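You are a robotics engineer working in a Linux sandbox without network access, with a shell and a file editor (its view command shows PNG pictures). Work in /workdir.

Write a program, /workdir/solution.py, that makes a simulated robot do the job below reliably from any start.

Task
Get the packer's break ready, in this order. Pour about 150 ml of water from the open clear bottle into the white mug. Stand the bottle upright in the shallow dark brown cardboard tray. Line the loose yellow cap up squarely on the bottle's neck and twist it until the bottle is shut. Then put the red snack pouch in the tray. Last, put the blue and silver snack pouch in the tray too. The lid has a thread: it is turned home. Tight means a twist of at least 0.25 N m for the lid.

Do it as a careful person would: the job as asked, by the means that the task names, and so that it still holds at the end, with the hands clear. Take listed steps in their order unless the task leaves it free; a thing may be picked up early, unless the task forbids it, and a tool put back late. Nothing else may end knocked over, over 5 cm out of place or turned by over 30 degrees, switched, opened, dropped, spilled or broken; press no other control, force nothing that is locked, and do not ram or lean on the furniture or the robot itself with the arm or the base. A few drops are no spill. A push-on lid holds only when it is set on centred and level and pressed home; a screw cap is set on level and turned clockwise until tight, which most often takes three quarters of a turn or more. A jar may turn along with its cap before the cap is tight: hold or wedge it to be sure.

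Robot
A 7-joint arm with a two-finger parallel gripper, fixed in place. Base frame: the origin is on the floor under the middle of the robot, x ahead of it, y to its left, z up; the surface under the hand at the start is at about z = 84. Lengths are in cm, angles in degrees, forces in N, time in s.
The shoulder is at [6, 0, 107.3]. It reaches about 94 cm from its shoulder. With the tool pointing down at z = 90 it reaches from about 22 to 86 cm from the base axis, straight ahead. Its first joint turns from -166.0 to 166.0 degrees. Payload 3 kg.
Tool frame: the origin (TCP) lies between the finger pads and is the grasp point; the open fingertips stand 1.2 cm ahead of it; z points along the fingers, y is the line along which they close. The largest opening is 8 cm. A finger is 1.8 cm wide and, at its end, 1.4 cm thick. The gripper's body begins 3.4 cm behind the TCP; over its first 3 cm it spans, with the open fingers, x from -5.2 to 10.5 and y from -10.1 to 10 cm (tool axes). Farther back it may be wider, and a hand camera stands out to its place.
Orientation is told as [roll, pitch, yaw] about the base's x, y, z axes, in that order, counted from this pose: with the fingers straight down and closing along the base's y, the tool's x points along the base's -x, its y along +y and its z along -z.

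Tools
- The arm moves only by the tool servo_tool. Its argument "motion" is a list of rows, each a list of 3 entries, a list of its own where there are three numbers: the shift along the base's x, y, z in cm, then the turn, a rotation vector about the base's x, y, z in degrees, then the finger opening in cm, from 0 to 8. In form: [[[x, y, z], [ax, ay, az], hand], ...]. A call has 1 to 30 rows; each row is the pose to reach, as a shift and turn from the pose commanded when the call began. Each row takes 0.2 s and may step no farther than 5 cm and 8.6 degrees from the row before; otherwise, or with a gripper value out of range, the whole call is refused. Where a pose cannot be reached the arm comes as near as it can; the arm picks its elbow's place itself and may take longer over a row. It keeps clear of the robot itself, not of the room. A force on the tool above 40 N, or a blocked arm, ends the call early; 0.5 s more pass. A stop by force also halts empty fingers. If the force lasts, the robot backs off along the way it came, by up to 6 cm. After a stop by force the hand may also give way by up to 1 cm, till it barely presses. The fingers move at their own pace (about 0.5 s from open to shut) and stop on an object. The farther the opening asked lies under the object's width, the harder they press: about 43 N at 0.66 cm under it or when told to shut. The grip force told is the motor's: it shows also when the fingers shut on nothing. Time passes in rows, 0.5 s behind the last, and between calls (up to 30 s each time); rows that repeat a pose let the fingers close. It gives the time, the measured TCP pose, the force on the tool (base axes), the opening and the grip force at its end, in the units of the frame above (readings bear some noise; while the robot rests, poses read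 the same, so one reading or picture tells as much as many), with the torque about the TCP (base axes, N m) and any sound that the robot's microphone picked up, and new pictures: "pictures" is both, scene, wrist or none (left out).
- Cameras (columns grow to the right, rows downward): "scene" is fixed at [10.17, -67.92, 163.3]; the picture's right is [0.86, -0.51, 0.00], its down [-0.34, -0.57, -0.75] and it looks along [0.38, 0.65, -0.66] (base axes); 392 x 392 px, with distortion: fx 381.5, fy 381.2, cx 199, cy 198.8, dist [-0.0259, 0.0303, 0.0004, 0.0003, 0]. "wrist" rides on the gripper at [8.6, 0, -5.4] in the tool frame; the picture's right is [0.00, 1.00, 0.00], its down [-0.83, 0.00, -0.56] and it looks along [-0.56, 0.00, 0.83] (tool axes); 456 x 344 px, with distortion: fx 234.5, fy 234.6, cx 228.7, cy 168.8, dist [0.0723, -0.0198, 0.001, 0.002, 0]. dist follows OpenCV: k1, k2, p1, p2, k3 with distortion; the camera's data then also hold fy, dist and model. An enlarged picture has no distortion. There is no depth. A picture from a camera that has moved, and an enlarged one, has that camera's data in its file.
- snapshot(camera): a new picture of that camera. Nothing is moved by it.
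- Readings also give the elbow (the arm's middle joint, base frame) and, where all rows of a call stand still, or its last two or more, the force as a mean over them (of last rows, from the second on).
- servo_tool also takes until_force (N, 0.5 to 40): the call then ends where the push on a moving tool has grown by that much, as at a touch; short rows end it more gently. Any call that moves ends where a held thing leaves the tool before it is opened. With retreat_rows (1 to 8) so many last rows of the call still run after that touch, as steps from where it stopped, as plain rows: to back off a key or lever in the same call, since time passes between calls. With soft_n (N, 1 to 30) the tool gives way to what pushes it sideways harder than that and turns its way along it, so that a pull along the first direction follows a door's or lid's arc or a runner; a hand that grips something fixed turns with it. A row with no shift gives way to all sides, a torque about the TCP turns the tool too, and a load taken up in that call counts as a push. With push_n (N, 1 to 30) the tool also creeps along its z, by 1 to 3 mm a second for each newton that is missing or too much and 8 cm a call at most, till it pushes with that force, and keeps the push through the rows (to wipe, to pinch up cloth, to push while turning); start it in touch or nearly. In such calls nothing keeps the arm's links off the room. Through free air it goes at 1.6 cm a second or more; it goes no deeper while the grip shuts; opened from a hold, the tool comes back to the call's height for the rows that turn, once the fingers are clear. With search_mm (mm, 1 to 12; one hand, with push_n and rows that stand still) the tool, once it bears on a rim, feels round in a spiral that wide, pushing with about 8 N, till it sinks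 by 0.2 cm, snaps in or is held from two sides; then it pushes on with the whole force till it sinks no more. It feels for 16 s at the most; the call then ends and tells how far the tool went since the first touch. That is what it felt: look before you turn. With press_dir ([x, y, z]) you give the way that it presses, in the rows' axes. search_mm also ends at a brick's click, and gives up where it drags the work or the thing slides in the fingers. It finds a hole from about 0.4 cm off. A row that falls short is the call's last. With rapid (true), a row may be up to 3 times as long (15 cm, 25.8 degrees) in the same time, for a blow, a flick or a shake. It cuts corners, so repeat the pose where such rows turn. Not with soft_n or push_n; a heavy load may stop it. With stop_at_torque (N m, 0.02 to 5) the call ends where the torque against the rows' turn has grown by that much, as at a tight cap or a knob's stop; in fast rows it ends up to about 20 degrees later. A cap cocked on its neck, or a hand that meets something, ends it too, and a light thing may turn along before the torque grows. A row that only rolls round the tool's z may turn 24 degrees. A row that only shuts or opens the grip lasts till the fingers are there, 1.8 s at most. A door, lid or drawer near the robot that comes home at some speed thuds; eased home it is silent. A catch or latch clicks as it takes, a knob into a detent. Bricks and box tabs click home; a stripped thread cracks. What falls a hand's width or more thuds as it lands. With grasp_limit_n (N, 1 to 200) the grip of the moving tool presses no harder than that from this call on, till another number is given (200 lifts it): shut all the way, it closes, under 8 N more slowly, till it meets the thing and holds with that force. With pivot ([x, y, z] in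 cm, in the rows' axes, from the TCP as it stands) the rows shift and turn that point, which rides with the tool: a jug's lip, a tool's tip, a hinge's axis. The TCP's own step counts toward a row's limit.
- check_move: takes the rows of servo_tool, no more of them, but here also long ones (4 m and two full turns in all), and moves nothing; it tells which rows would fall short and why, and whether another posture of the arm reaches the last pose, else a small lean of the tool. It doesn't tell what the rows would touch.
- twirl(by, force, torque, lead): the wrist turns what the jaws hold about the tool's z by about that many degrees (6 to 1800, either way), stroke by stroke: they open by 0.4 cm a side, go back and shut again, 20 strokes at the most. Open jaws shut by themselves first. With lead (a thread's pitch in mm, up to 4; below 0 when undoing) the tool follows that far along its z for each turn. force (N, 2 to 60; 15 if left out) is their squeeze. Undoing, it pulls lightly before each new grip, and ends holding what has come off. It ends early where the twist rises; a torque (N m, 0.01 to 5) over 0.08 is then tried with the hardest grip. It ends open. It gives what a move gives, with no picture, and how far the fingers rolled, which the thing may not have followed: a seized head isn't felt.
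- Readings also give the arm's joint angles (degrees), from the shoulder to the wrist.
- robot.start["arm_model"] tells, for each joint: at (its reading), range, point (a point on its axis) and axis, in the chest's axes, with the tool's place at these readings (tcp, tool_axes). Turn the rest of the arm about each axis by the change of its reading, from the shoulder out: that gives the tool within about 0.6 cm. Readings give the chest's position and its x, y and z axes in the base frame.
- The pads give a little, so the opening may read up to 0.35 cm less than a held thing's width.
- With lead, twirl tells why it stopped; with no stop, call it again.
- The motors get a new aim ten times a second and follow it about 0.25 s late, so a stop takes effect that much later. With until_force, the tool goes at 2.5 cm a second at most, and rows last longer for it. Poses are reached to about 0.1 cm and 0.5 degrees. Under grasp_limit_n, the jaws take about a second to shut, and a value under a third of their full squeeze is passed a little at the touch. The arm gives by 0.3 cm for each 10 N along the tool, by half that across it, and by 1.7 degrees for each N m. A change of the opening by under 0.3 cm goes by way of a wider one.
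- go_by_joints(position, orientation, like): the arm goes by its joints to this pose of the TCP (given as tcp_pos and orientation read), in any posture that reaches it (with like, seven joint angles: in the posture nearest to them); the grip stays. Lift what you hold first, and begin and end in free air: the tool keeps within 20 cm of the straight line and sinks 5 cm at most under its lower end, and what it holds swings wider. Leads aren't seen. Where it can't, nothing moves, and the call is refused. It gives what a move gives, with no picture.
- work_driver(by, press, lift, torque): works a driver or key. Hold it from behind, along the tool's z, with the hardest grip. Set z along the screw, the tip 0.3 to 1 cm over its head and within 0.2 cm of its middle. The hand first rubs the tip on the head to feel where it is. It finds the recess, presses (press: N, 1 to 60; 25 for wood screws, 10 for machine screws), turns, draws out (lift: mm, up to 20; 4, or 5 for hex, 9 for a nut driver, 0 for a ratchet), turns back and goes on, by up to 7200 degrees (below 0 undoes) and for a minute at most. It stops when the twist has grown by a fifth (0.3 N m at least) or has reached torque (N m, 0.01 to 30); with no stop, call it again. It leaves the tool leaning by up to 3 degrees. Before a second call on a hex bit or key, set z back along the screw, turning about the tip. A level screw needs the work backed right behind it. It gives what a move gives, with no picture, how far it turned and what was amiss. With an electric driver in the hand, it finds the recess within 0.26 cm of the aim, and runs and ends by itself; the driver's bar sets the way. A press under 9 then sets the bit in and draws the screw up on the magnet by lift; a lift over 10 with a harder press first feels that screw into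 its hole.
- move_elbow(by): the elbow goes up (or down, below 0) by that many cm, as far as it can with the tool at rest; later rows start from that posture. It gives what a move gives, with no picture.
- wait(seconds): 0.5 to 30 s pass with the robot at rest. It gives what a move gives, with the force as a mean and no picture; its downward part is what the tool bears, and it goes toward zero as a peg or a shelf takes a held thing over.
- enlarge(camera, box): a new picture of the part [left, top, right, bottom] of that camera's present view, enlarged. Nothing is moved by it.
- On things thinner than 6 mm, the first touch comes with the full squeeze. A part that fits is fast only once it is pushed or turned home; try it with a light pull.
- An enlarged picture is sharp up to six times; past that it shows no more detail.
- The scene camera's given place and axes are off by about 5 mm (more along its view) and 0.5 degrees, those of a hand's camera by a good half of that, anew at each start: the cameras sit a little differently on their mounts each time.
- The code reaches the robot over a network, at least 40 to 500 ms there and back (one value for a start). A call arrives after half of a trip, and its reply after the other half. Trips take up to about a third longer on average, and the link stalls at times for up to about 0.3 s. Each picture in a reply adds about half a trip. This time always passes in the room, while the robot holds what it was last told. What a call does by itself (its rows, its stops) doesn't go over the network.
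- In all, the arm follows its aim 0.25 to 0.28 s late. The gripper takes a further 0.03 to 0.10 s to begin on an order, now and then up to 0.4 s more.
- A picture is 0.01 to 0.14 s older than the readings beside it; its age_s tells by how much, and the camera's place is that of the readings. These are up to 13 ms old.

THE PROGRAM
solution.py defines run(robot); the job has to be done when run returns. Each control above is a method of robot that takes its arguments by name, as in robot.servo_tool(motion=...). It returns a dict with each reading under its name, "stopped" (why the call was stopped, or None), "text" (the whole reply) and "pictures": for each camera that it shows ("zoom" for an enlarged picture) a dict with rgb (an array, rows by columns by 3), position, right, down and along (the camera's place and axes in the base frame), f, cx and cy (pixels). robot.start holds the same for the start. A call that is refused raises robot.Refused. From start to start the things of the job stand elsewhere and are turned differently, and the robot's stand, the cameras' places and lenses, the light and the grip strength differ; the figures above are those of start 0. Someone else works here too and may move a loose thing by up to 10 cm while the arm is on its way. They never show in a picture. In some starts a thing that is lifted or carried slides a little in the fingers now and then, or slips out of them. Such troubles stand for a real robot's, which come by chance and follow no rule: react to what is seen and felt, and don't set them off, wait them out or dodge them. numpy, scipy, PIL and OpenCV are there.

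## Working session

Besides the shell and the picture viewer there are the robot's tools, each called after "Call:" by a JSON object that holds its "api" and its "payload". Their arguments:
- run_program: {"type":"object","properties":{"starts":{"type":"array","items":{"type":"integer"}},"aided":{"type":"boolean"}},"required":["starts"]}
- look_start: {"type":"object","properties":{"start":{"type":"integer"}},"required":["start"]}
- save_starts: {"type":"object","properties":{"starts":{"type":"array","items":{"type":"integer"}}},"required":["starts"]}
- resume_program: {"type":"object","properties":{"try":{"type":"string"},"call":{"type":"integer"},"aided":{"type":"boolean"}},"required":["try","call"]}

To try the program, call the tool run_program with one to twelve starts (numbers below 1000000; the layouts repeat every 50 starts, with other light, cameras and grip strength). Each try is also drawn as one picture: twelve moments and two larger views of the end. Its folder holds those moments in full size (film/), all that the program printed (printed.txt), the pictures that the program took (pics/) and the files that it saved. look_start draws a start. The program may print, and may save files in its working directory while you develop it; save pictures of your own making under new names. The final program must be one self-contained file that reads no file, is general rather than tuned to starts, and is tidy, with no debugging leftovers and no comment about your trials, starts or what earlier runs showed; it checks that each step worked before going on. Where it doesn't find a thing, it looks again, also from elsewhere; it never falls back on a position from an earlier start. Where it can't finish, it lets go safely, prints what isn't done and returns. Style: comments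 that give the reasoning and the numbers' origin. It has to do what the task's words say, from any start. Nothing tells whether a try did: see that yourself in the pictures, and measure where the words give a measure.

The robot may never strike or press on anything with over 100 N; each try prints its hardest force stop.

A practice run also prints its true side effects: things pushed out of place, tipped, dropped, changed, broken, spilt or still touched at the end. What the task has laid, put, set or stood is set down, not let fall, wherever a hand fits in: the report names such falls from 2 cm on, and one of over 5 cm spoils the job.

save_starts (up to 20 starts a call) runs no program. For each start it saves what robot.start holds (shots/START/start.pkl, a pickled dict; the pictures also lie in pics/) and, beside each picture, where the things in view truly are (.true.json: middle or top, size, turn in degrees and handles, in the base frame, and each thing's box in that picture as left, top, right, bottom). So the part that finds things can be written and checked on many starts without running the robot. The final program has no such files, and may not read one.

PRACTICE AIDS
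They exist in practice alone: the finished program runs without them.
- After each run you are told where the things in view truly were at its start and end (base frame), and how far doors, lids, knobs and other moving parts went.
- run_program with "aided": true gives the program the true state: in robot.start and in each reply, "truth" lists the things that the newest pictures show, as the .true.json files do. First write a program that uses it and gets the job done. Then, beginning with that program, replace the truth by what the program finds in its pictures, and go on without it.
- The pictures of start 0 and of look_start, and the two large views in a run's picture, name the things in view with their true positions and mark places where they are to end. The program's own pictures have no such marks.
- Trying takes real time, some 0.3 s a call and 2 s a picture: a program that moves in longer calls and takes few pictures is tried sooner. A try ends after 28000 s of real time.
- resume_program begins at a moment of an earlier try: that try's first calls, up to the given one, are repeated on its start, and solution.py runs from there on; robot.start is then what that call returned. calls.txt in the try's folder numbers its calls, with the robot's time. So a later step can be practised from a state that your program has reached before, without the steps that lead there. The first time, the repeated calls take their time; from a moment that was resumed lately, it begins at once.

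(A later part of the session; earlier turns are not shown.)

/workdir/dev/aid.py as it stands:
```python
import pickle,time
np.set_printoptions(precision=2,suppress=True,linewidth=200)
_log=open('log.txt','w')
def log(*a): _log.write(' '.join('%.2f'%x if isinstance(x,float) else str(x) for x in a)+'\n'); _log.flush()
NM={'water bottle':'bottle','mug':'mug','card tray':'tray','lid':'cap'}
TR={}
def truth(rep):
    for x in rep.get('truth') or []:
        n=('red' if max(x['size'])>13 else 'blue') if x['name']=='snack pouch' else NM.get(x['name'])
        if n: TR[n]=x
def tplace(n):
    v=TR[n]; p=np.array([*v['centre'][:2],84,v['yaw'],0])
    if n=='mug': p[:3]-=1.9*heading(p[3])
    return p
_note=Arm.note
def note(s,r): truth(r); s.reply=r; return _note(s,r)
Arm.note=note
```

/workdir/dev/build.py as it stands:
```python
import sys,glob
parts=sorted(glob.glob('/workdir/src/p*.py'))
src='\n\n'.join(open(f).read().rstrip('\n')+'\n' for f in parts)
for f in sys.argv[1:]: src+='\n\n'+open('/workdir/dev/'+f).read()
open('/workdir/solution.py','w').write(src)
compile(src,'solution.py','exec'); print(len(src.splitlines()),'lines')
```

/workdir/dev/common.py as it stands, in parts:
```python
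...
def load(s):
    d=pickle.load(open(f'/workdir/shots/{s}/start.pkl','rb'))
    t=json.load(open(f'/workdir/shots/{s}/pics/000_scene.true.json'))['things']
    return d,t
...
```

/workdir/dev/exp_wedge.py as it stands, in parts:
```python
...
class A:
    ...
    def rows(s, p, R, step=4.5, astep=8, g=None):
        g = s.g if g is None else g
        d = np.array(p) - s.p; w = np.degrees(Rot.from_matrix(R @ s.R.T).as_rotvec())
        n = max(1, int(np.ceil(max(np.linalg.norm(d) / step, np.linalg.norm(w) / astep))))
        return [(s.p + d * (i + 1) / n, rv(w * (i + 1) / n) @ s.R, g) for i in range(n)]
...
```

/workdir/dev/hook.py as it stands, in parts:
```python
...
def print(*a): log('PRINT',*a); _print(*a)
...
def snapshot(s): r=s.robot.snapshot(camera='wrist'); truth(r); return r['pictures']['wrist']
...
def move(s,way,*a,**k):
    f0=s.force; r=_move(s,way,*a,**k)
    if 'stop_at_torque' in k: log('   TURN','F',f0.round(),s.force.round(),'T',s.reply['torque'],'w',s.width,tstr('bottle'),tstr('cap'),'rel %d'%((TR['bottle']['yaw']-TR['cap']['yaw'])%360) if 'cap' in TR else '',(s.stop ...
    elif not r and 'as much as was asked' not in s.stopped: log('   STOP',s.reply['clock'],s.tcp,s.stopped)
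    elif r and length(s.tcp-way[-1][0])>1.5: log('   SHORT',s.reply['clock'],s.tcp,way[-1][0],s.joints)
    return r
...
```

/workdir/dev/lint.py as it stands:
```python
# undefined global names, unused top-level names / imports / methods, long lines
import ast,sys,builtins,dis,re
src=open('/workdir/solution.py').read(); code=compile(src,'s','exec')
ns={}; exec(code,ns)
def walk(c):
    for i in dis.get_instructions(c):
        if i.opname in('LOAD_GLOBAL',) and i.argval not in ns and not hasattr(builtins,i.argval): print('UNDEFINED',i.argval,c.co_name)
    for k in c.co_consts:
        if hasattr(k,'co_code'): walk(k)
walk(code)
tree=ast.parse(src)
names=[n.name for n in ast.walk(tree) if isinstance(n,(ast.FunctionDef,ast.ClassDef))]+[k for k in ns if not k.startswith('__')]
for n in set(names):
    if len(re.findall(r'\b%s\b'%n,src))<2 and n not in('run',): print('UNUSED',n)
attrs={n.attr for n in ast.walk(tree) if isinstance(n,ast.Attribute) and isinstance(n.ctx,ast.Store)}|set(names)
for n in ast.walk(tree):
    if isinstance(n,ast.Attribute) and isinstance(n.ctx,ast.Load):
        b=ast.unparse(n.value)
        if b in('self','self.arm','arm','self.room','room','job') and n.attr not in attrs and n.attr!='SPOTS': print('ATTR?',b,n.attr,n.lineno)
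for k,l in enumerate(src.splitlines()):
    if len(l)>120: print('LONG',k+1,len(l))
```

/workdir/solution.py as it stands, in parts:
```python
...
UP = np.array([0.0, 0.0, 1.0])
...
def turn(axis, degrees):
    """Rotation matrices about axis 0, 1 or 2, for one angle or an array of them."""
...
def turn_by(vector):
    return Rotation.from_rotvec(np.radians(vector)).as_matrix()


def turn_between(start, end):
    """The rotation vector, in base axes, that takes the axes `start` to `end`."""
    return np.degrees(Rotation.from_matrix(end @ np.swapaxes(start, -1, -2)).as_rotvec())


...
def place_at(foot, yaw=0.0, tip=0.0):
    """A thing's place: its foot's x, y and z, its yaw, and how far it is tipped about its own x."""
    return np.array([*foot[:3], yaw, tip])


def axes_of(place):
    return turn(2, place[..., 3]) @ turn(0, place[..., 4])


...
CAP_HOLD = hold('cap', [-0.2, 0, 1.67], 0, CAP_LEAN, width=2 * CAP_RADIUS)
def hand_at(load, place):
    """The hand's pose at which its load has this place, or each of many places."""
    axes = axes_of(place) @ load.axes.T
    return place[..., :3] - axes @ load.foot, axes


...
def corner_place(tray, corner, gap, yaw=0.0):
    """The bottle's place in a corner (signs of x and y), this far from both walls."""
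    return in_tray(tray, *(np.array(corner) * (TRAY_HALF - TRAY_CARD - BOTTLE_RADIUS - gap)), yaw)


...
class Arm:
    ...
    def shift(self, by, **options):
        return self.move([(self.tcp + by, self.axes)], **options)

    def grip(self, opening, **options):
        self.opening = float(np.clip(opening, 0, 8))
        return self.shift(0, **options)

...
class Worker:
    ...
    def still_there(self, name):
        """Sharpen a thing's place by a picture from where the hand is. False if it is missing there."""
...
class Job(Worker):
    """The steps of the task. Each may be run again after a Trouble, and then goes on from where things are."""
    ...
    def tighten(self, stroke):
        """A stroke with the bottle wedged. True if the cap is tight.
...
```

```bash
cd /workdir && for s in 0 10 2; do echo == $s; grep -E "TURN|tighten|seat_cap|STOP|SHORT|PRINT|mean_twist|SOUND" runs/019_start$s/log.txt | cut -c1-190 | head -24; done; cat dev/pt.out
```

```text
== 0
PRINT Trouble: no clear way to the tray
  411  seat_cap(-15) -> None  
   TURN F [ 0. -0.  8.] [1. 1. 6.] T [-0.02, -0.05, 0.01] w 3.07 bottle[88.6, -5.1, 95.0] y-74 t0 cap[88.6, -5.1, 105.6] y-45 t0 rel 331 
   TURN F [-0. -0.  6.] [0. 1. 6.] T [0.03, 0.06, -0.01] w 3.05 bottle[88.6, -5.1, 95.0] y-75 t0 cap[88.6, -5.1, 105.6] y-90 t0 rel 15 
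   TURN F [0. 0. 4.] [-0.  0.  6.] T [-0.02, 0.07, 0.0] w 3.04 bottle[88.6, -5.2, 95.0] y-76 t0 cap[88.6, -5.2, 105.5] y-135 t0 rel 59 
   TURN F [-1.  0.  6.] [0. 1. 8.] T [-0.11, 0.12, 0.0] w 3.05 bottle[88.6, -5.2, 95.0] y-77 t0 cap[88.6, -5.2, 105.5] y180 t0 rel 103 
   TURN F [ 0. -0.  6.] [-1.  1.  6.] T [-0.04, 0.26, 0.02] w 3.08 bottle[88.7, -5.2, 95.0] y-77 t0 cap[88.7, -5.2, 105.4] y135 t0 rel 148 
   TURN F [0. 0. 5.] [-0.  1.  6.] T [-0.01, 0.24, 0.08] w 3.06 bottle[88.6, -5.2, 95.0] y-78 t0 cap[88.6, -5.2, 105.4] y110 t0 rel 172 
   TURN F [ 1. -1. 23.] [ 1. -0. 23.] T [-0.2, 0.12, 0.2] w 3.05 bottle[88.1, -5.0, 95.1] y-108 t3 cap[87.6, -4.9, 105.5] y66 t3 rel 186 
  501  tighten(45) -> False  
   TURN F [ 1. -1. 24.] [ 0. -1. 25.] T [-0.41, 0.4, 0.2] w 3.05 bottle[88.2, -4.9, 95.1] y-153 t3 cap[87.6, -4.8, 105.5] y21 t3 rel 186 
  525  tighten(45) -> False  
   TURN F [ 1. -1. 22.] [-1. -1. 23.] T [-0.35, 0.41, 0.12] w 3.05 bottle[88.1, -5.0, 95.1] y162 t3 cap[87.6, -4.8, 105.5] y-24 t3 rel 186 
  548  tighten(45) -> False  
PRINT Trouble: the cap does not get tight
   TURN F [ 1.  0. 23.] [ 1. -0. 26.] T [-0.26, 0.32, 0.26] w 3.04 bottle[88.0, -5.0, 95.1] y94 t3 cap[87.4, -5.0, 105.5] y-93 t4 rel 187 
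  604   mean_twist() -> 0.11  
  611  tighten(70) -> False  
   TURN F [ 1.  1. 23.] [ 1. -0. 28.] T [-0.33, 0.18, 0.25] w 3.05 bottle[88.0, -5.0, 95.1] y24 t3 cap[87.4, -5.0, 105.5] y-163 t3 rel 187 
  639  tighten(70) -> False  
   TURN F [ 1.  1. 22.] [ 0. -1. 29.] T [-0.33, 0.3, 0.2] w 3.05 bottle[87.9, -5.1, 95.1] y-46 t3 cap[87.5, -5.0, 105.4] y127 t3 rel 187 
  666  tighten(70) -> False  
PRINT Trouble: the cap does not get tight
   TURN F [ 2.  1. 22.] [ 3. -0. 26.] T [-0.16, 0.1, 0.28] w 3.04 bottle[87.8, -5.1, 95.1] y-116 t3 cap[87.3, -5.0, 105.5] y57 t3 rel 187 
== 10
  309  seat_cap(0) -> None  
   TURN F [-1. -1.  7.] [-1. -1.  7.] T [-0.01, 0.1, 0.04] w 3.07 bottle[63.5, 43.5, 95.0] y-154 t0 cap[63.5, 43.5, 105.6] y-70 t0 rel 276 
   TURN F [-0.  0.  7.] [ 1. -0.  8.] T [-0.02, 0.11, 0.0] w 3.08 bottle[63.5, 43.4, 95.0] y-157 t0 cap[63.5, 43.4, 105.5] y-140 t0 rel 343 
   TURN F [-0. -1.  7.] [ 0. -1. 10.] T [-0.05, 0.14, 0.04] w 3.07 bottle[63.5, 43.4, 95.0] y-157 t0 cap[63.5, 43.4, 105.5] y150 t0 rel 53 
   TURN F [ 0. -0.  7.] [ 1. -0.  7.] T [-0.06, 0.12, 0.03] w 3.07 bottle[63.5, 43.6, 95.0] y-162 t0 cap[63.5, 43.6, 105.4] y105 t0 rel 93 
   TURN F [ 0.  1. 20.] [ 0.  2. 21.] T [-0.07, 0.11, 0.25] w 3.07 bottle[63.3, 42.8, 95.1] y146 t2 cap[63.0, 42.4, 105.5] y36 t3 rel 110 
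  378  tighten(70) -> False  
   TURN F [ 1.  0. 19.] [ 3.  3. 21.] T [0.04, -0.1, 0.26] w 3.11 bottle[63.2, 42.8, 95.1] y77 t2 cap[63.0, 42.5, 105.4] y-33 t2 rel 110 
  401   mean_twist() -> 0.07  
  407  tighten(70) -> False  
   TURN F [ 0.  1. 19.] [ 2.  2. 17.] T [0.01, -0.11, 0.12] w 3.06 bottle[63.2, 42.7, 95.1] y10 t2 cap[62.9, 42.5, 105.4] y-100 t2 rel 110 
  432  tighten(70) -> False  
PRINT Trouble: the cap does not get tight
   TURN F [ 0. -0. 18.] [ 1.  1. 22.] T [-0.17, 0.09, 0.22] w 3.09 bottle[63.2, 42.6, 95.1] y-59 t2 cap[62.9, 42.3, 105.4] y-169 t2 rel 110 
  483  tighten(70) -> False  
   TURN F [ 1.  1. 20.] [ 1.  3. 20.] T [-0.02, -0.11, 0.2] w 3.14 bottle[63.2, 42.5, 95.1] y-127 t2 cap[62.9, 42.2, 105.4] y123 t2 rel 110 
  507  tighten(70) -> False  
   TURN F [ 1.  1. 18.] [ 2.  4. 19.] T [-0.01, -0.01, 0.27] w 3.09 bottle[63.1, 42.5, 95.1] y167 t2 cap[62.8, 42.2, 105.5] y57 t2 rel 110 
  528   mean_twist() -> 0.09  
  534  tighten(70) -> False  
PRINT Trouble: the cap does not get tight
   TURN F [ 0.  0. 17.] [ 1.  2. 20.] T [-0.01, 0.01, 0.13] w 3.08 bottle[63.0, 42.3, 95.1] y97 t3 cap[62.6, 41.9, 105.5] y-13 t3 rel 110 
  586  tighten(70) -> False  
   TURN F [ 1.  0. 19.] [ 2.  1. 21.] T [0.0, -0.08, 0.19] w 3.13 bottle[63.0, 42.3, 95.1] y29 t2 cap[62.7, 42.1, 105.4] y-80 t2 rel 109 
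== 2
  319  seat_cap(30) -> None  
   TURN F [1. 0. 7.] [1. 1. 6.] T [0.07, 0.05, 0.03] w 3.05 bottle[71.4, 43.8, 95.0] y-135 t0 cap[71.3, 43.7, 105.6] y-40 t0 rel 265 
   TURN F [0. 1. 7.] [ 0. -0.  9.] T [-0.05, 0.08, -0.01] w 3.08 bottle[71.4, 43.8, 95.0] y-135 t0 cap[71.4, 43.8, 105.5] y-110 t0 rel 335 
   TURN F [-0. -0.  7.] [-1.  0.  6.] T [-0.07, 0.07, 0.05] w 3.11 bottle[71.6, 43.7, 95.0] y-139 t0 cap[71.6, 43.7, 105.5] y-180 t0 rel 41 
   TURN F [-0.  0.  7.] [-0.  0.  4.] T [-0.11, 0.06, 0.06] w 3.08 bottle[71.6, 43.7, 95.0] y-140 t0 cap[71.6, 43.7, 105.4] y140 t0 rel 80 
   TURN F [ 2.  2. 26.] [ 3.  1. 26.] T [-0.12, -0.05, 0.11] w 3.07 bottle[71.1, 43.6, 95.1] y168 t3 cap[70.6, 43.4, 105.5] y72 t3 rel 96 
  385  tighten(70) -> False  
   TURN F [ 3.  2. 25.] [ 3.  1. 23.] T [-0.13, -0.13, 0.17] w 3.07 bottle[71.1, 43.4, 95.1] y105 t3 cap[70.6, 43.3, 105.4] y7 t3 rel 98 
  408  tighten(70) -> False  
   TURN F [ 1. -1. 24.] [ 3.  1. 25.] T [-0.07, 0.04, 0.3] w 3.06 bottle[71.0, 43.5, 95.1] y36 t2 cap[70.6, 43.5, 105.4] y-61 t2 rel 97 
  430   mean_twist() -> 0.13  
  436  tighten(70) -> False  
PRINT Trouble: the cap does not get tight
   TURN F [ 2.  2. 26.] [ 3.  1. 26.] T [-0.22, -0.15, 0.32] w 3.08 bottle[70.9, 43.3, 95.1] y-33 t3 cap[70.5, 43.1, 105.5] y-130 t3 rel 97 
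  488   mean_twist() -> 0.10  
  494  tighten(70) -> False  
   TURN F [ 1. -0. 25.] [ 3.  1. 24.] T [-0.16, -0.15, 0.17] w 3.08 bottle[70.9, 43.2, 95.1] y-101 t2 cap[70.6, 43.1, 105.4] y162 t2 rel 97 
  520  tighten(70) -> False  
   TURN F [ 1.  1. 25.] [ 3.  1. 23.] T [-0.22, -0.17, 0.29] w 3.06 bottle[70.8, 43.1, 95.1] y-169 t2 cap[70.5, 43.1, 105.4] y92 t2 rel 99 
  544   mean_twist() -> 0.14  
  549  tighten(70) -> False  
PRINT Trouble: the cap does not get tight
   TURN F [ 2.  2. 23.] [ 4.  3. 27.] T [0.05, -0.28, 0.35] w 3.07 bottle[70.7, 43.0, 95.1] y128 t2 cap[70.3, 42.9, 105.4] y29 t2 rel 99 
  599   mean_twist() -> 0.18  
 0 20,20 4s [--] [ 4.4  7.4 90/55 [-1  0]] [ 3.7  9.0 90/55 [-1  0]] [ 3.9 11.9 90/72 [-6 -3]] 17s
 1 20,20 4s [--] [--] [ 4.6 105.0 -90/55 [-4  3]] [ 6.6 10.4 -90/38 [-6 -3]] 6s
 2 20,20 4s [ 3.0  9.8 90/20 [-4 -3]] [ 3.8  7.5 90/38 [-6  3]] [ 4.4  6.9 90/55 [-1  0]] [ 5.0  6.4 90/55 [-1  0]] 30s
 3 20,20 5s [ 4.0  6.2 90/20 [-1  0]] [ 4.8  6.6 90/20 [-6  3]] [ 2.6  8.5 90/20 [-4 -3]] [ 3.5  7.9 90/20 [-6  3]] 56s
 4 20,20 12s [ 4.1  8.0 90/55 [-1  0]] [ 3.7  8.3 90/55 [-1  0]] [ 2.9 10.3 -90/0 [-6  3]] [ 3.2 10.0 90/0 [-4  3]] 99s
 5 6,20 3s [ 2.0  8.4 90/55 [ 2 -3]] [ 1.9  8.4 90/55 [-1  0]] [ 3.0  7.5 90/55 [-1  0]] [ 3.3  7.4 90/55 [-1  0]] 62s
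 6 20,20 5s [ 4.4  9.1 -90/38 [-1  0]] [ 4.9  8.1 90/20 [-1  0]] [ 4.5  5.6 -90/55 [-1  0]] [ 5.0  5.3 -90/55 [-1  0]] 27s
 7 20,2 3s [--] [--] [--] [ 7.4 110.0 -90/38 [-2  3]] 3s
 8 20,20 4s [--] [--] [ 4.6 NO] [ 4.1 NO] 5s
 9 20,20 4s [ 6.1 15.4 -90/55 [-2 -3]] [ 5.5 NO] [--] [--] 5s
10 17,11 3s [ 4.7  7.4 -90/55 [-1  0]] [ 6.4  7.5 -90/55 [-1  0]] [ 2.6 12.6 -100/20 [ 2 -3]] [ 3.6  9.0 -90/38 [-6  3]] 26s
11 20,20 5s [ 6.5  6.3 90/20 [-1  0]] [ 4.6  6.6 -90/38 [-1  0]] [ 3.7  7.6 90/40 [-1  0]] [ 3.6  9.8 -100/55 [-1  0]] 33s
12 20,20 5s [ 3.4 15.2 90/20 [-2 -3]] [ 3.3 10.2 90/0 [-4  3]] [ 3.2  5.8 90/55 [-1  0]] [ 3.8  5.4 90/55 [-1  0]] 65s
13 20,0 2s [ 2.8 101.7 -90/38 [-1  0]] [ 3.5 101.4 -90/55 [-1  0]] [ 4.9 101.8 -90/55 [-1  0]] [ 4.5 101.3 -90/55 [-1  0]] 5s
14 20,20 4s [ 5.9  6.4 90/55 [-1  0]] [ 4.1  8.9 90/38 [-6 -3]] [ 5.3  6.7 90/55 [-1  0]] [ 4.2  8.5 90/55 [-4 -3]] 23s
15 6,20 2s [--] [--] [ 3.9 NO] [ 3.7 NO] 3s
16 20,20 4s [ 6.2  6.0 -90/55 [-1  0]] [ 4.0  6.4 -90/55 [-1  0]] [ 4.4  7.3 -90/55 [-1  0]] [ 4.0  8.9 -90/55 [-1  0]] 27s
17 20,20 6s [ 3.1  6.9 -90/55 [-1  0]] [ 2.3  7.9 90/0 [-2 -3]] [ 4.0  6.9 -90/55 [-1  0]] [ 3.9  6.8 -90/38 [-1  0]] 64s
18 20,6 5s [ 3.6 11.5 90/20 [-6  3]] [ 3.6 11.3 90/20 [-4 -3]] [ 4.1  9.7 90/55 [-1  0]] [ 3.8 10.4 90/55 [-1  0]] 17s
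19 4,20 4s [ 4.5 28.8 -15/76 [-2 -3]] [ 4.1 NO] [--] [--] 5s
20 20,9 4s [ 3.9 105.6 -90/38 [-4  3]] [ 4.2 17.0 -90/55 [-6 -3]] [--] [--] 7s
21 20,2 4s [ 6.0 102.3 -90/55 [-1  0]] [--] [ 5.9 103.7 -90/38 [-4  3]] [ 7.2 101.8 -90/55 [-1  0]] 6s
22 20,5 3s [ 3.8  9.8 -90/55 [-1  0]] [ 2.5 10.3 -90/38 [-1  0]] [ 3.9  9.9 -90/55 [-1  0]] [ 3.4  9.9 -90/55 [-1  0]] 16s
23 20,14 4s [ 3.7  8.3 -90/55 [-1  0]] [ 3.7  8.9 -90/38 [-1  0]] [ 3.4 10.5 90/0 [ 0 -3]] [ 3.6  9.3 -90/38 [-1  0]] 44s
24 20,6 3s [ 5.5  9.9 -90/55 [-1  0]] [ 5.3  9.2 -90/55 [-1  0]] [ 4.4 12.2 -90/38 [-2 -3]] [ 5.6 10.5 -90/38 [-2  3]] 13s
25 20,20 4s [--] [ 6.4 14.4 90/20 [-6 -3]] [ 4.5  8.2 -90/55 [ 2 -3]] [ 4.9 14.6 -90/55 [0 3]] 23s
26 8,20 3s [ 3.9 19.8 -30/76 [-2  3]] [ 5.3 18.0 -30/76 [ 0 -3]] [ 3.4 NO] [ 4.0 20.6 -30/76 [ 4 -3]] 13s
27 20,20 4s [--] [--] [ 3.9 27.0 -100/38 [-4 -3]] [ 3.8 NO] 7s
28 20,20 4s [ 3.6  8.6 -90/55 [-1  0]] [ 3.9  7.9 -90/55 [-1  0]] [ 3.9  9.2 -90/55 [-1  0]] [ 5.3  8.3 -90/55 [-1  0]] 28s
29 20,20 4s [ 3.3  5.8 -90/55 [-1  0]] [ 2.9  6.0 -90/55 [-1  0]] [ 2.0  6.8 -90/38 [-1  0]] [ 1.9  7.2 -90/38 [-4  3]] 71s
30 20,20 5s [ 2.6  6.7 -90/38 [-1  0]] [ 2.0  6.7 -90/38 [ 0 -3]] [ 3.1  6.8 -90/38 [-1  0]] [ 2.9  6.6 -90/38 [-1  0]] 77s
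31 20,20 5s [ 2.3  7.5 90/55 [ 0 -3]] [ 2.5  7.3 90/55 [-1  0]] [ 1.8  7.7 90/55 [-1  0]] [ 1.9  8.5 90/55 [ 2 -3]] 64s
32 20,16 3s [--] [--] [ 3.7 110.0 80/38 [-7  0]] [ 4.0 17.5 90/38 [-7  0]] 7s
33 13,20 3s [ 3.9 13.7 80/55 [-6 -3]] [ 5.0  8.2 90/55 [-1  0]] [ 5.0  7.5 90/55 [-1  0]] [--] 11s
34 20,20 4s [ 2.4  6.6 -90/0 [-6  3]] [ 2.4  6.5 -90/0 [-6  3]] [ 4.0  6.2 -90/38 [-1  0]] [ 4.0  5.8 -90/38 [-1  0]] 62s
35 19,13 3s [--] [--] [ 4.1 16.6 -90/20 [-6  3]] [ 3.8 17.3 -90/55 [ 6 -3]] 8s
36 3,15 2s [ 3.4 118.0 150/76 [-6  3]] [ 3.6 24.0 150/76 [-6 -3]] [ 3.8 23.8 150/76 [ 0 -3]] [ 5.2 22.8 150/76 [-7  0]] 8s
37 20,20 4s [--] [ 5.2  7.3 -90/40 [-1  0]] [ 4.0 21.7 -80/40 [-7  0]] [ 3.7 20.8 90/20 [-6  3]] 13s
38 20,20 4s [ 3.6 16.3 90/20 [-4  3]] [ 3.6 21.7 -80/40 [-7  0]] [--] [--] 6s
39 6,20 2s [ 3.7 11.9 90/72 [-1  0]] [ 3.1 13.8 90/72 [-6 -3]] [ 4.0 10.9 80/55 [-1  0]] [ 3.6 12.1 80/55 [-1  0]] 27s
```

```bash
cd /workdir && for s in 0 10 2 30; do echo == $s; grep -oE "(take|check_hold|set_down)\([^)]*\) -> \S+ w\S+ sq\S+" runs/019_start$s/log.txt | tr '\n' ';' | cut -c1-600; echo; done; python3 - <<'E'
import pickle
D=pickle.load(open('/workdir/runs/019_start30/shots.pkl','rb'))
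print(D['shots'][38]['T']['cap']); print(D['shots'][38]['T']['bottle']); print(D['shots'][38]['T']['mug'])
E
head -5 runs/019_start10/calls.txt; grep -n "stop_at_torque" runs/019_start10/calls.txt | head -7 | cut -c1-200; ls runs
```

```text
== 0
take(bottle,f) -> None w6.00 sq43;check_hold([0. 0. 3.]) -> None w6.00 sq43;set_down(20.00) -> 84.09 w5.97 sq43;take(bottle,f) -> None w5.98 sq43;check_hold([0. 0. 3.]) -> None w5.98 sq43;set_down(10) -> 84.41 w5.98 sq42;set_down(1.20) -> 84.42 w5.98 sq43;take(cap,f) -> None w3.07 sq42;check_hold([ 0.97 -0.26  0.  ]) -> None w3.07 sq43;set_down(2) -> 105.00 w3.07 sq42;

== 10
take(bottle,f) -> None w6.14 sq20;check_hold([0. 0. 3.]) -> None w6.14 sq20;check_hold([0. 0. 3.]) -> None w6.13 sq21;set_down(10) -> 84.54 w6.13 sq20;set_down(1.20) -> 84.51 w6.13 sq20;take(cap,f) -> None w3.07 sq20;check_hold([1. 0. 0.]) -> None w3.07 sq20;set_down(2) -> 105.63 w3.07 sq20;set_down(2) -> 105.03 w3.07 sq20;

== 2
take(bottle,f) -> None w6.00 sq27;check_hold([0. 0. 3.]) -> None w5.91 sq26;check_hold([0. 0. 3.]) -> None w5.91 sq27;set_down(10) -> 84.55 w5.91 sq26;set_down(1.20) -> 84.54 w5.91 sq26;take(cap,f) -> None w3.05 sq27;check_hold([0.87 0.5  0.  ]) -> None w3.05 sq27;set_down(2) -> 105.66 w3.05 sq27;set_down(2) -> 105.64 w3.05 sq27;set_down(2) -> 105.64 w3.05 sq27;set_down(2) -> 105.62 w3.05 sq27;set_down(2) -> 105.63 w3.05 sq27;set_down(2) -> 105.00 w3.05 sq27;take(red,f) -> None w5.95 sq10;set_down(10) -> 84.63 w5.88 sq10;take(blue,f) -> None w6.09 sq10;set_down(19.96) -> 84.01 w5.84 sq10;take(

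== 30
take(bottle,f) -> None w6.01 sq38;check_hold([0. 0. 3.]) -> None w6.01 sq39;check_hold([0. 0. 3.]) -> None w5.97 sq38;set_down(10) -> 84.53 w5.97 sq38;set_down(1.20) -> 84.54 w5.97 sq38;take(cap,f) -> None w3.09 sq39;check_hold([ 0.5  -0.87  0.  ]) -> None w3.09 sq39;set_down(2) -> 105.05 w3.09 sq39;take(red,f) -> None w5.99 sq10;set_down(10) -> 84.39 w5.98 sq9;take(blue,f) -> None w6.04 sq12;set_down(20.06) -> 83.95 w6.07 sq11;take(blue,f) -> None w6.09 sq11;set_down(10) -> 84.36 w6.03 sq10;

{'name': 'lid', 'centre': [37.7, 46.4, 105.4], 'size': [3.2, 3.2, 1.3], 'yaw': 67.0, 'tilt': 0, 'foot_top_z': [104.7, 106.0]}
{'name': 'water bottle', 'centre': [37.7, 46.4, 95.0], 'size': [6.4, 6.4, 21.3], 'yaw': 12.0, 'tilt': 0, 'foot_top_z': [84.4, 105.7]}
{'name': 'mug', 'centre': [32.0, 26.1, 88.7], 'size': [11.6, 7.8, 9.5], 'yaw': -4.0, 'tilt': 0, 'foot_top_z': [84.0, 93.5], 'handles': [[37.3, 25.7, 89.5]]}
1 1.4 s servo_tool
2 6.5 s go_by_joints
3 7.3 s servo_tool
4 7.4 s snapshot
5 9.3 s go_by_joints
002_start1
004_start0
005_start0
006_start10
007_start10
007_start60
008_start10
009_start10
010_start10
010_start110
010_start160
010_start60
011_start0
011_start1
011_start13
011_start15
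011_start16
011_start19
011_start2
011_start32
011_start36
011_start6
011_start7
011_start9
012_start0
012_start1
012_start16
012_start19
012_start32
012_start34
012_start36
012_start7
013_start13
013_start34
014_start29
014_start30
014_start31
014_start5
015_start25
015_start30
015_start34
016_start0
016_start30
017_start0
017_start10
017_start2
017_start30
018_start30
019_start0
019_start10
019_start2
019_start30
```

```bash
cd /workdir && for d in runs/010_*; do echo == $d; ls $d | tr '\n' ' '; tail -22 $d/printed.txt | cut -c1-170; done 2>/dev/null | head -90
```

```text
== runs/010_start10
calls.txt film film.png log.txt pics printed.txt solution.py == runs/010_start110
calls.txt film film.png log.txt pics printed.txt solution.py == runs/010_start160
calls.txt film film.png log.txt pics printed.txt solution.py == runs/010_start60
calls.txt film film.png log.txt pics printed.txt solution.py 
```

```bash
cd /workdir && for d in runs/010_*; do echo == $d; tail -9 $d/log.txt | cut -c1-200; done 2>/dev/null; awk '$2>345 && $2<380' runs/019_start10/calls.txt | tr '\n' ';'; echo; grep -E "TURN|tighten" runs/019_start2/log.txt | tail -8 | cut -c1-190; grep -n -B12 "PRINT Trouble: no clear" runs/019_start0/log.txt | cut -c1-200
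```

```text
== runs/010_start10
off [ 0.15 -0.05  0.69]
turn rel 110 174.8 [57.33, 44.46, 105.82] [0.1, -0.8, 15.3] F [2.5, -0.6, 10.5] T [-0.07, -0.14, 0.18] g 3.05 19.8 B [57.7, 44.5, 95.1] -7.0 1 L [57.5, 44.5, 105.4] -117.0 1  
off [ 0.17 -0.01  0.69]
 side 1.0 175.8 [57.15, 44.47, 105.82] [0.0, -0.9, 15.1] F [4.0, -0.1, 10.0] T [-0.08, -0.23, 0.12] g 3.05 19.5 B [57.6, 44.5, 95.1] -7.0 1 L [57.3, 44.5, 105.4] -117.0 1  
off [0.19 0.03 0.7 ]
turn rel 110 178.0 [57.18, 44.55, 105.83] [0.4, -0.6, 0.5] F [2.1, -0.5, 10.2] T [-0.12, -0.15, 0.08] g 3.09 19.4 B [57.6, 44.5, 95.1] -22.0 1 L [57.4, 44.5, 105.4] -132.0 1  
{'name': 'card tray', 'centre': [62.1, 50.0, 86.7], 'size': [20.0, 13.0, 5.5], 'yaw': 76.0, 'tilt': 0, 'foot_top_z': [84.0, 89.5]} [-0.99 -0.1   0.  ]
back rel 109 179.8 [57.97, 44.63, 105.81] [0.0, 0.2, 0.0] F [-1.6, -1.2, 3.5] T [-0.09, 0.18, -0.02] g 3.09 19.7 B [58.0, 44.5, 95.1] -23.0 1 L [58.2, 44.6, 105.4] -132.0 1  
open rel 109 180.8 [57.95, 44.62, 105.75] [0.1, -0.1, 0.1] F [0.01, 0.05, 0.12] T [-0.01, 0.0, 0.0] g 4.97 0.0 B [58.2, 45.1, 95.0] -25.0 0 L [58.2, 45.1, 105.4] -134.0 0  
== runs/010_start110
off [ 0.09 -0.02  0.66]
turn rel 111 163.9 [57.44, 44.65, 106.67] [-0.2, -35.6, 15.5] F [2.4, -2.4, 11.5] T [-0.09, -0.19, 0.13] g 3.06 18.2 B [57.7, 44.6, 95.1] -8.0 1 L [57.6, 44.7, 105.4] -119.0 1  
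off [0.16 0.01 0.69]
 side 1.0 164.9 [57.31, 44.66, 106.7] [-0.1, -35.6, 15.2] F [2.8, -1.5, 12.5] T [-0.13, -0.15, 0.05] g 3.06 18.4 B [57.6, 44.6, 95.1] -8.0 1 L [57.5, 44.7, 105.4] -119.0 1  
off [0.11 0.02 0.68]
turn rel 111 167.2 [57.27, 44.69, 106.69] [0.4, -35.3, 0.0] F [0.9, -0.1, 12.7] T [-0.06, -0.03, 0.03] g 3.05 18.9 B [57.6, 44.6, 95.1] -23.0 1 L [57.5, 44.7, 105.4] -134.0 1  
{'name': 'card tray', 'centre': [62.1, 50.0, 86.7], 'size': [20.0, 13.0, 5.5], 'yaw': 76.0, 'tilt': 0, 'foot_top_z': [84.0, 89.5]} [-0.99 -0.1   0.  ]
back rel 111 169.0 [58.07, 44.77, 106.7] [0.3, -34.9, -0.1] F [-1.0, -0.7, 2.5] T [0.15, 0.15, -0.02] g 3.05 18.9 B [58.0, 44.6, 95.1] -23.0 2 L [58.2, 44.8, 105.5] -134.0 2  
open rel 110 170.0 [58.18, 44.81, 106.56] [0.3, -34.9, -0.1] F [-0.29, -0.01, 0.63] T [-0.02, 0.01, 0.0] g 4.97 0.1 B [57.8, 44.4, 95.0] -23.0 0 L [57.8, 44.4, 105.4] -133.0 0  
== runs/010_start160
off [ 0.16 -0.01  0.61]
turn rel 108 186.8 [57.42, 44.61, 106.27] [0.2, -35.6, 15.3] F [1.1, -0.8, 10.3] T [0.02, -0.07, 0.17] g 3.08 18.1 B [57.7, 44.6, 95.1] -9.0 1 L [57.6, 44.7, 105.4] -117.0 1  
off [ 0.17 -0.01  0.62]
 side 1.0 188.1 [57.23, 44.59, 106.28] [0.4, -35.8, 15.0] F [2.4, -1.7, 11.2] T [0.1, -0.16, 0.09] g 3.08 18.0 B [57.6, 44.5, 95.1] -9.0 1 L [57.5, 44.7, 105.4] -117.0 1  
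off [0.18 0.05 0.61]
turn rel 108 190.7 [57.27, 44.66, 106.27] [0.6, -35.4, -0.1] F [1.7, -1.2, 11.1] T [-0.05, -0.1, 0.09] g 3.08 18.2 B [57.6, 44.5, 95.1] -23.0 1 L [57.5, 44.7, 105.4] -131.0 1  
{'name': 'card tray', 'centre': [62.1, 50.0, 86.7], 'size': [20.0, 13.0, 5.5], 'yaw': 76.0, 'tilt': 0, 'foot_top_z': [84.0, 89.5]} [-0.99 -0.1   0.  ]
back rel 108 192.8 [58.14, 44.79, 106.32] [0.4, -34.8, -0.2] F [0.4, -1.2, 2.1] T [0.01, 0.05, 0.02] g 3.08 18.0 B [58.1, 44.6, 95.1] -24.0 2 L [58.4, 44.8, 105.5] -132.0 2  
open rel 108 194.1 [58.14, 44.77, 106.18] [0.2, -34.8, -0.1] F [-0.44, 0.09, 0.48] T [-0.01, -0.03, 0.0] g 4.99 0.0 B [57.8, 44.4, 95.0] -23.0 0 L [57.8, 44.4, 105.4] -131.0 0  
== runs/010_start60
off [-0.04 -0.05  0.64]
turn rel 23 190.3 [57.59, 44.2, 105.75] [0.1, -35.5, 15.1] F [1.1, -0.2, 11.0] T [-0.04, 0.03, 0.08] g 2.47 16.8 B [57.7, 44.2, 95.1] -177.0 2 L [60.6, 56.4, 85.0] 160.0 180  
off [ 0.14 -0.01  0.64]
 side 1.0 191.6 [57.57, 44.22, 105.75] [0.1, -35.5, 14.9] F [1.2, 0.0, 11.4] T [-0.02, 0.0, 0.01] g 2.47 16.3 B [57.7, 44.2, 95.1] -177.0 2 L [60.6, 56.4, 85.0] 160.0 180  
off [0.12 0.01 0.61]
turn rel 9 194.0 [57.5, 44.21, 105.72] [0.4, -35.0, 0.1] F [1.7, 0.3, 9.9] T [-0.1, -0.04, 0.08] g 2.48 16.5 B [57.6, 44.2, 95.1] 169.0 2 L [60.7, 56.4, 85.0] 160.0 180  
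{'name': 'card tray', 'centre': [62.1, 49.7, 86.7], 'size': [20.0, 13.0, 5.5], 'yaw': 73.0, 'tilt': 0, 'foot_top_z': [84.0, 89.5]} [-0.99 -0.1   0.  ]
back rel 8 196.1 [58.33, 44.32, 105.74] [-0.1, -34.6, 0.2] F [-0.3, -0.1, 1.8] T [-0.11, 0.04, 0.02] g 2.48 15.9 B [58.0, 44.2, 95.1] 168.0 1 L [60.7, 56.4, 85.0] 160.0 180  
open rel 8 197.3 [58.31, 44.3, 105.73] [0.0, -34.7, 0.2] F [-0.1, 0.25, 0.29] T [0.01, 0.02, 0.01] g 4.96 0.1 B [57.9, 44.2, 95.0] 168.0 0 L [60.7, 56.4, 85.0] 160.0 180  
160 347.5 s servo_tool;161 347.6 s snapshot;162 348.4 s servo_tool;163 349.8 s servo_tool;164 351.2 s servo_tool;165 352.4 s servo_tool;166 354.4 s servo_tool;167 355.2 s servo_tool;168 356.2 s servo_tool;169 358.4 s servo_tool;170 358.5 s snapshot;171 359.4 s servo_tool;172 360.9 s servo_tool;173 362.1 s servo_tool;174 363.3 s servo_tool;175 365.1 s servo_tool;176 366.7 s servo_tool;177 368.1 s servo_tool;178 376.3 s servo_tool;179 377.7 s servo_tool;180 379.1 s servo_tool;
   TURN F [ 1.  0. 22.] [ 3.  2. 28.] T [0.01, -0.07, 0.33] w 3.07 bottle[70.6, 42.9, 95.1] y60 t2 cap[70.2, 42.8, 105.4] y-39 t2 rel 99 
  636  tighten(70) -> False  
   TURN F [ 1.  0. 21.] [ 3.  1. 29.] T [-0.12, -0.14, 0.3] w 3.09 bottle[70.5, 42.9, 95.1] y-8 t2 cap[70.2, 42.8, 105.4] y-108 t2 rel 100 
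  664  tighten(70) -> False  
   TURN F [ 2.  2. 23.] [ 3.  2. 29.] T [0.01, -0.2, 0.3] w 3.08 bottle[70.3, 42.7, 95.1] y-74 t3 cap[69.8, 42.6, 105.4] y-174 t3 rel 100 
  720  tighten(70) -> False  
   TURN F [ 2. -0. 24.] [1. 0. 3.] T [0.0, 0.07, 0.02] w 3.09 bottle[70.2, 42.7, 95.1] y-143 t2 cap[69.8, 42.6, 105.5] y118 t3 rel 99 stopped in row 28: the torque grew
  745  tighten(70) -> True  
20-  152  weigh(6) -> 3.36  
21-  160  weigh(8) -> 3.04  
22-  169  weigh(6) -> 2.99  
23-  190  weigh(20) -> 2.87  
24-  198  weigh(6) -> 2.67  
25-  219  weigh(20) -> 2.55  
26-  224 pour_water() -> None  
27-  229   go([75]) -> Plan(1.2 None q[113  60 -87 135 -43  47 -59])  
28-<tra 0.82 #22>  231  inspect(tray) -> False [ 88.18   1.91  84.   116.89   0.  ] ERR -0.12 -0.09 0 
29-<tra 1.00 #22>  231  scene_place(tray) -> [ 88.03   1.5   84.   -63.05   0.  ]  
30-  231  corner_costs() -> {(1, 1):5.56,(1, -1):5.14,(-1, 1):5.24,(-1, -1):300.00}  cpu18
31-  231  go([60]) -> None  cpu7
32:PRINT Trouble: no clear way to the tray
```

View /workdir/runs/019_start30/film.png

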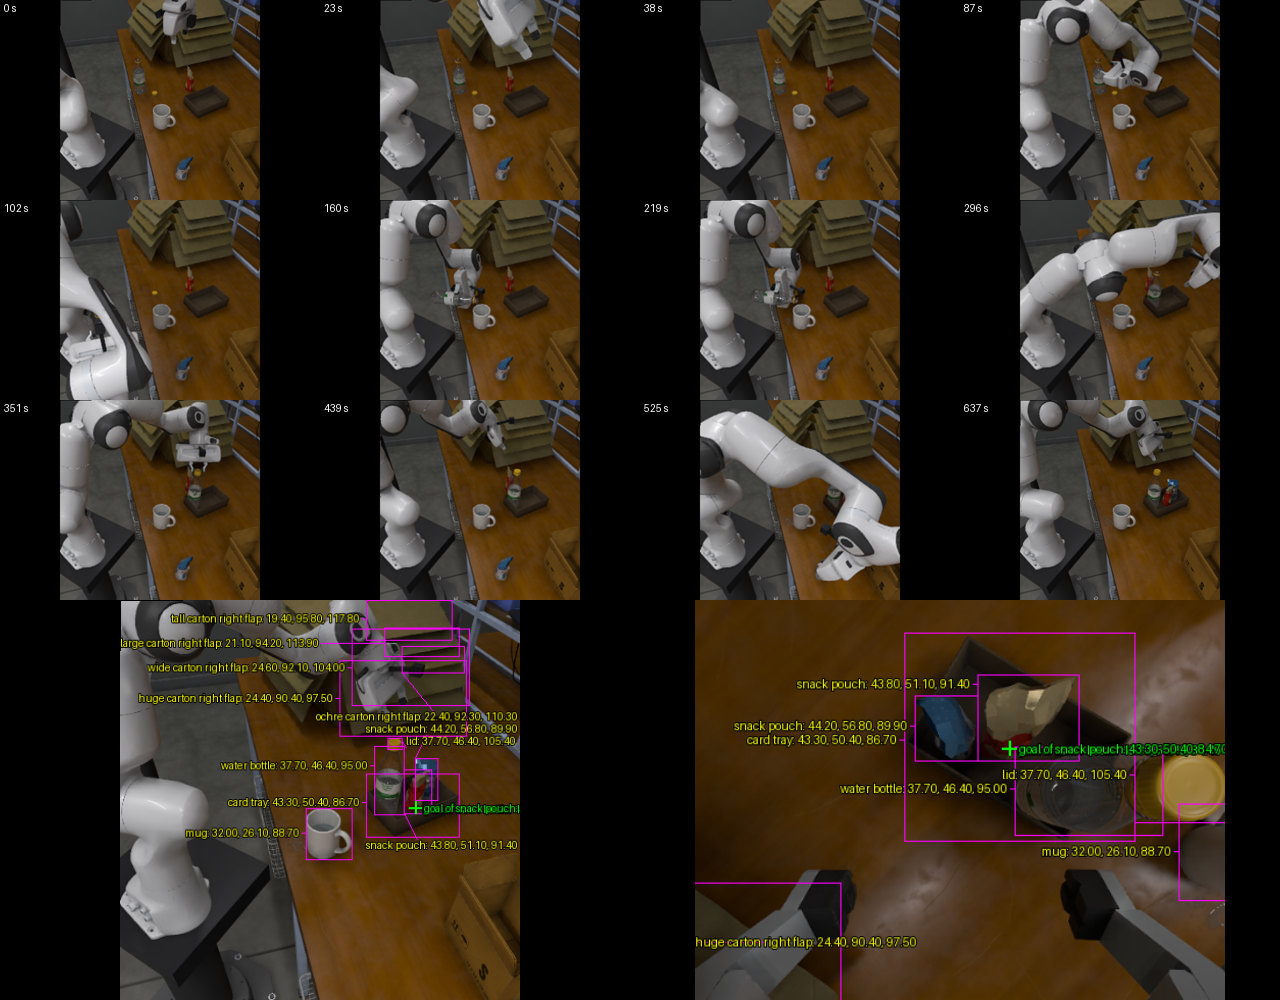

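```bash
cd /workdir
cat > dev/e_tight.py <<'E'
def run(robot):
  try:
    j=Job(robot); JOB.append(j); j.snapshot(); truth(robot.snapshot(camera='scene')); j.snapshot(); arm=j.arm; arm.opening=0
    log(TR.keys())
    def rel(): return (TR['bottle']['yaw']-TR['cap']['yaw'])%360
    def config(dirn,deg,V,ths,mom=0,swing=1.,span=8,momdir=0):
        tray=tplace('tray'); cap=np.array(TR['cap']['centre'])-.65*UP
        corner=np.sign(((cap-tray[:3])@axes_of(tray))[:2]); foot=corner_place(tray,corner,0)[:3]
        lean=turn(2,tray[3]+dirn)@[*corner,0]/2**.5; tilt=turn_by(deg*np.cross(UP,lean))
        diag=turn(2,tray[3]+momdir)@[*corner,0]/2**.5; extra=turn_by(-mom*np.cross(UP,diag))
        upright,leant=(foot+(cap[2]-foot[2])*a for a in (UP,tilt@UP)); axis=extra@tilt@UP
        off,ax=extra@tilt@(arm.tcp-cap),extra@tilt@arm.axes
        log('CONFIG',dirn,deg,V,'mom',mom,momdir,'swing',swing)
        for th in ths:
            arm.move([(leant+off,ax)],step=.25)
            for _ in range(3):
                if abs(arm.force[2]-V)>1.2: robot_press(V)
            f0=arm.force; t0=arm.twist; a0=arm.axes
            n=int(span/swing); rows=[]
            for k in range(1,n+1):
                R=turn_by(-k*swing*axis); rows.append([(R@off-off).tolist(),(-k*swing*axis).tolist(),0])
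            ok=arm.note(robot.servo_tool(motion=rows,stop_at_torque=th))
            ang=-turn_between(a0,arm.axes)@axis; R=turn_by(-ang*axis); off,ax=R@off,R@ax
            log('  th',th,'t0',t0,'F',f0.round(),arm.force.round(),'T',arm.reply['torque'],'ang %.1f'%ang,'rel',int(rel()),'w',arm.width,'b',(np.array(TR['bottle']['centre'])-foot)[:2]@axes_of(tray)[:2,:2]*corner,'t',TR['bottle']['tilt'],'dz %.2f'%(arm.tcp[2]-TR['cap']['centre'][2]),(arm.stopped or '-')[11:17])
            if ok: break
        if ok: arm.shift(arm.force/25)
        back=(extra@tilt).T
        arm.move([(upright+back@off,back@ax)],step=.4); arm.grip(5)
        arm.move([hand_at(CAP_HOLD,place_at(np.array(TR['cap']['centre'])-.65*UP,0))],rest=1)
        arm.move([hand_at(CAP_HOLD,place_at(np.array(TR['cap']['centre'])-.65*UP,0))]); arm.grip(0)
    def robot_press(V): arm.note(robot.servo_tool(motion=[[[0,0,(arm.force[2]-V)/18*k/3],[0,0,0],0] for k in (1,2,3,3)]))
    config(-80,3,21,[.06,.1,.15,.2,.24,.28,.31,.34,.37,.4],swing=.5,span=12)
    S=[.24,.28,.32,.36,.4,.45]
    config(-40,3,21,S); config(0,3,21,S); config(-120,3,21,S)
    config(-60,1.5,21,S); config(-60,3,21,S,mom=3); config(-20,3,21,S,mom=3); config(-60,3,21,S,mom=8); config(-60,7,21,S)
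    config(-60,3,26,S[1:]); config(-60,3,21,S[1:],swing=6,span=12)
    arm.grip(5); arm.shift(8*UP)
    for th in (.1,.07,.05,.03,.02):
        for sg in (-1,1):
            arm.note(robot.servo_tool(motion=[[[0,0,0],[0,0,sg*k*.5],5] for k in range(1,21)],stop_at_torque=th)); log('air',th,arm.stopped)
  except Exception: log(traceback.format_exc())
E
python3 dev/build.py aid.py hook.py e_tight.py; grep -B3 "seat_cap" runs/019_start10/log.txt | cut -c1-200;  grep "set_down(1.20" runs/019_start*/log.txt | cut -c1-200
```

```text
1614 lines
  298   check_hold([1. 0. 0.]) -> None w3.07 sq20 foot[ 57.94  43.45 107.13] cap[57.9, 43.4, 107.8] y0 t0 
  303   set_down(2) -> 105.63 w3.07 sq20 foot[ 63.43  43.37 105.63] cap[63.4, 43.4, 106.3] y0 t1 
  309   set_down(2) -> 105.03 w3.07 sq20 foot[ 63.52  43.33 105.03] cap[63.5, 43.3, 105.7] y-1 t0 
  309  seat_cap(0) -> None  
runs/019_start0/log.txt:  356  set_down(1.20) -> 84.42 w5.98 sq43 foot[88.71 -5.02 84.42] bottle[88.6, -5.0, 95.1] y-73 t0 
runs/019_start10/log.txt:  258  set_down(1.20) -> 84.51 w6.13 sq20 foot[63.5  43.31 84.51] bottle[63.4, 43.3, 95.0] y-148 t0 
runs/019_start2/log.txt:  247  set_down(1.20) -> 84.54 w5.91 sq26 foot[71.54 43.72 84.54] bottle[71.4, 43.7, 95.0] y-135 t0 
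runs/019_start30/log.txt:  281  set_down(1.20) -> 84.54 w5.97 sq38 foot[37.63 46.2  84.54] bottle[37.7, 46.2, 95.1] y29 t0 
```

Call:
{"api": "resume_program", "payload": {"try": "019_start10", "call": 172, "aided": true}}

```text
start 10: the program ran to its end; ended at 640 s after 159 calls; force stops 0; side effects: card tray was pushed out of place; picture: runs/020_start10/film.png
truly, at the start (base frame, cm): water bottle middle [40.1, 40.1, 94.6], turned 167.0 degrees; mug middle [57.4, 26.1, 88.7], turned 27.0 degrees; card tray inside top [62.2, 50.0, 84.4], turned 76.0 degrees; snack pouch middle [51.0, 62.6, 91.1], turned 42.0 degrees; card tray middle [62.2, 50.0, 86.7], turned 76.0 degrees; snack pouch middle [64.9, 5.9, 89.5], turned -127.0 degrees; small carton front flap middle [75.1, 13.6, 99.5], turned to 104.0 degrees (shut 0.0, open 110.0); small carton left flap middle [73.4, 24.9, 99.0], turned to 108.0 degrees (shut 0.0, open 110.0)
truly, at the end (base frame, cm): water bottle middle [64.0, 37.7, 95.0], turned 79.0 degrees; mug middle [57.4, 26.1, 88.7], turned 27.0 degrees; card tray inside top [63.9, 44.7, 84.4], turned 66.0 degrees; snack pouch middle [51.0, 62.6, 91.1], turned 42.0 degrees; card tray middle [63.9, 44.7, 86.7], turned 66.0 degrees; snack pouch middle [64.9, 5.9, 89.5], turned -127.0 degrees; lid middle [64.0, 37.7, 105.4], turned -29.0 degrees; small carton left flap middle [73.4, 24.9, 99.0], turned to 108.0 degrees (shut 0.0, open 110.0); small carton back flap middle [84.6, 23.1, 99.5], turned to 102.0 degrees (shut 0.0, open 110.0); small carton front flap middle [75.1, 13.6, 99.5], turned to 104.0 degrees (shut 0.0, open 110.0); small carton middle [79.9, 18.4, 90.2], turned -45.0 degrees; small carton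 right flap middle [86.1, 12.2, 99.1], turned to 98.0 degrees (shut 0.0, open 110.0)
truly, parts that move: small carton front flap turns from 0 (shut) to 110 (open) degrees: 104 at the start, 104 to 104 on the way, 104 at the end; small carton left flap turns from 0 (shut) to 110 (open) degrees: 108 at the start, 108 to 108 on the way, 108 at the end; small carton back flap turns from 0 (shut) to 110 (open) degrees: 102 at the start, 102 to 102 on the way, 102 at the end; small carton right flap turns from 0 (shut) to 110 (open) degrees: 98 at the start, 98 to 98 on the way, 98 at the end; wide carton right flap turns from 0 (shut) to 150 (open) degrees: 226.2 at the start, 226.2 to 226.2 on the way, 226.2 at the end; huge carton right flap turns from 0 (shut) to 150 (open) degrees: 241 at the start, 241 to 241 on the way, 241 at the end; ochre carton right flap turns from 0 (shut) to 150 (open) degrees: 217.2 at the start, 217.2 to 217.2 on the way, 217.2 at the end; large carton right flap turns from 0 (shut) to 150 (open) degrees: 214.3 at the start, 214.3 to 214.3 on the way, 214.3 at the end
```

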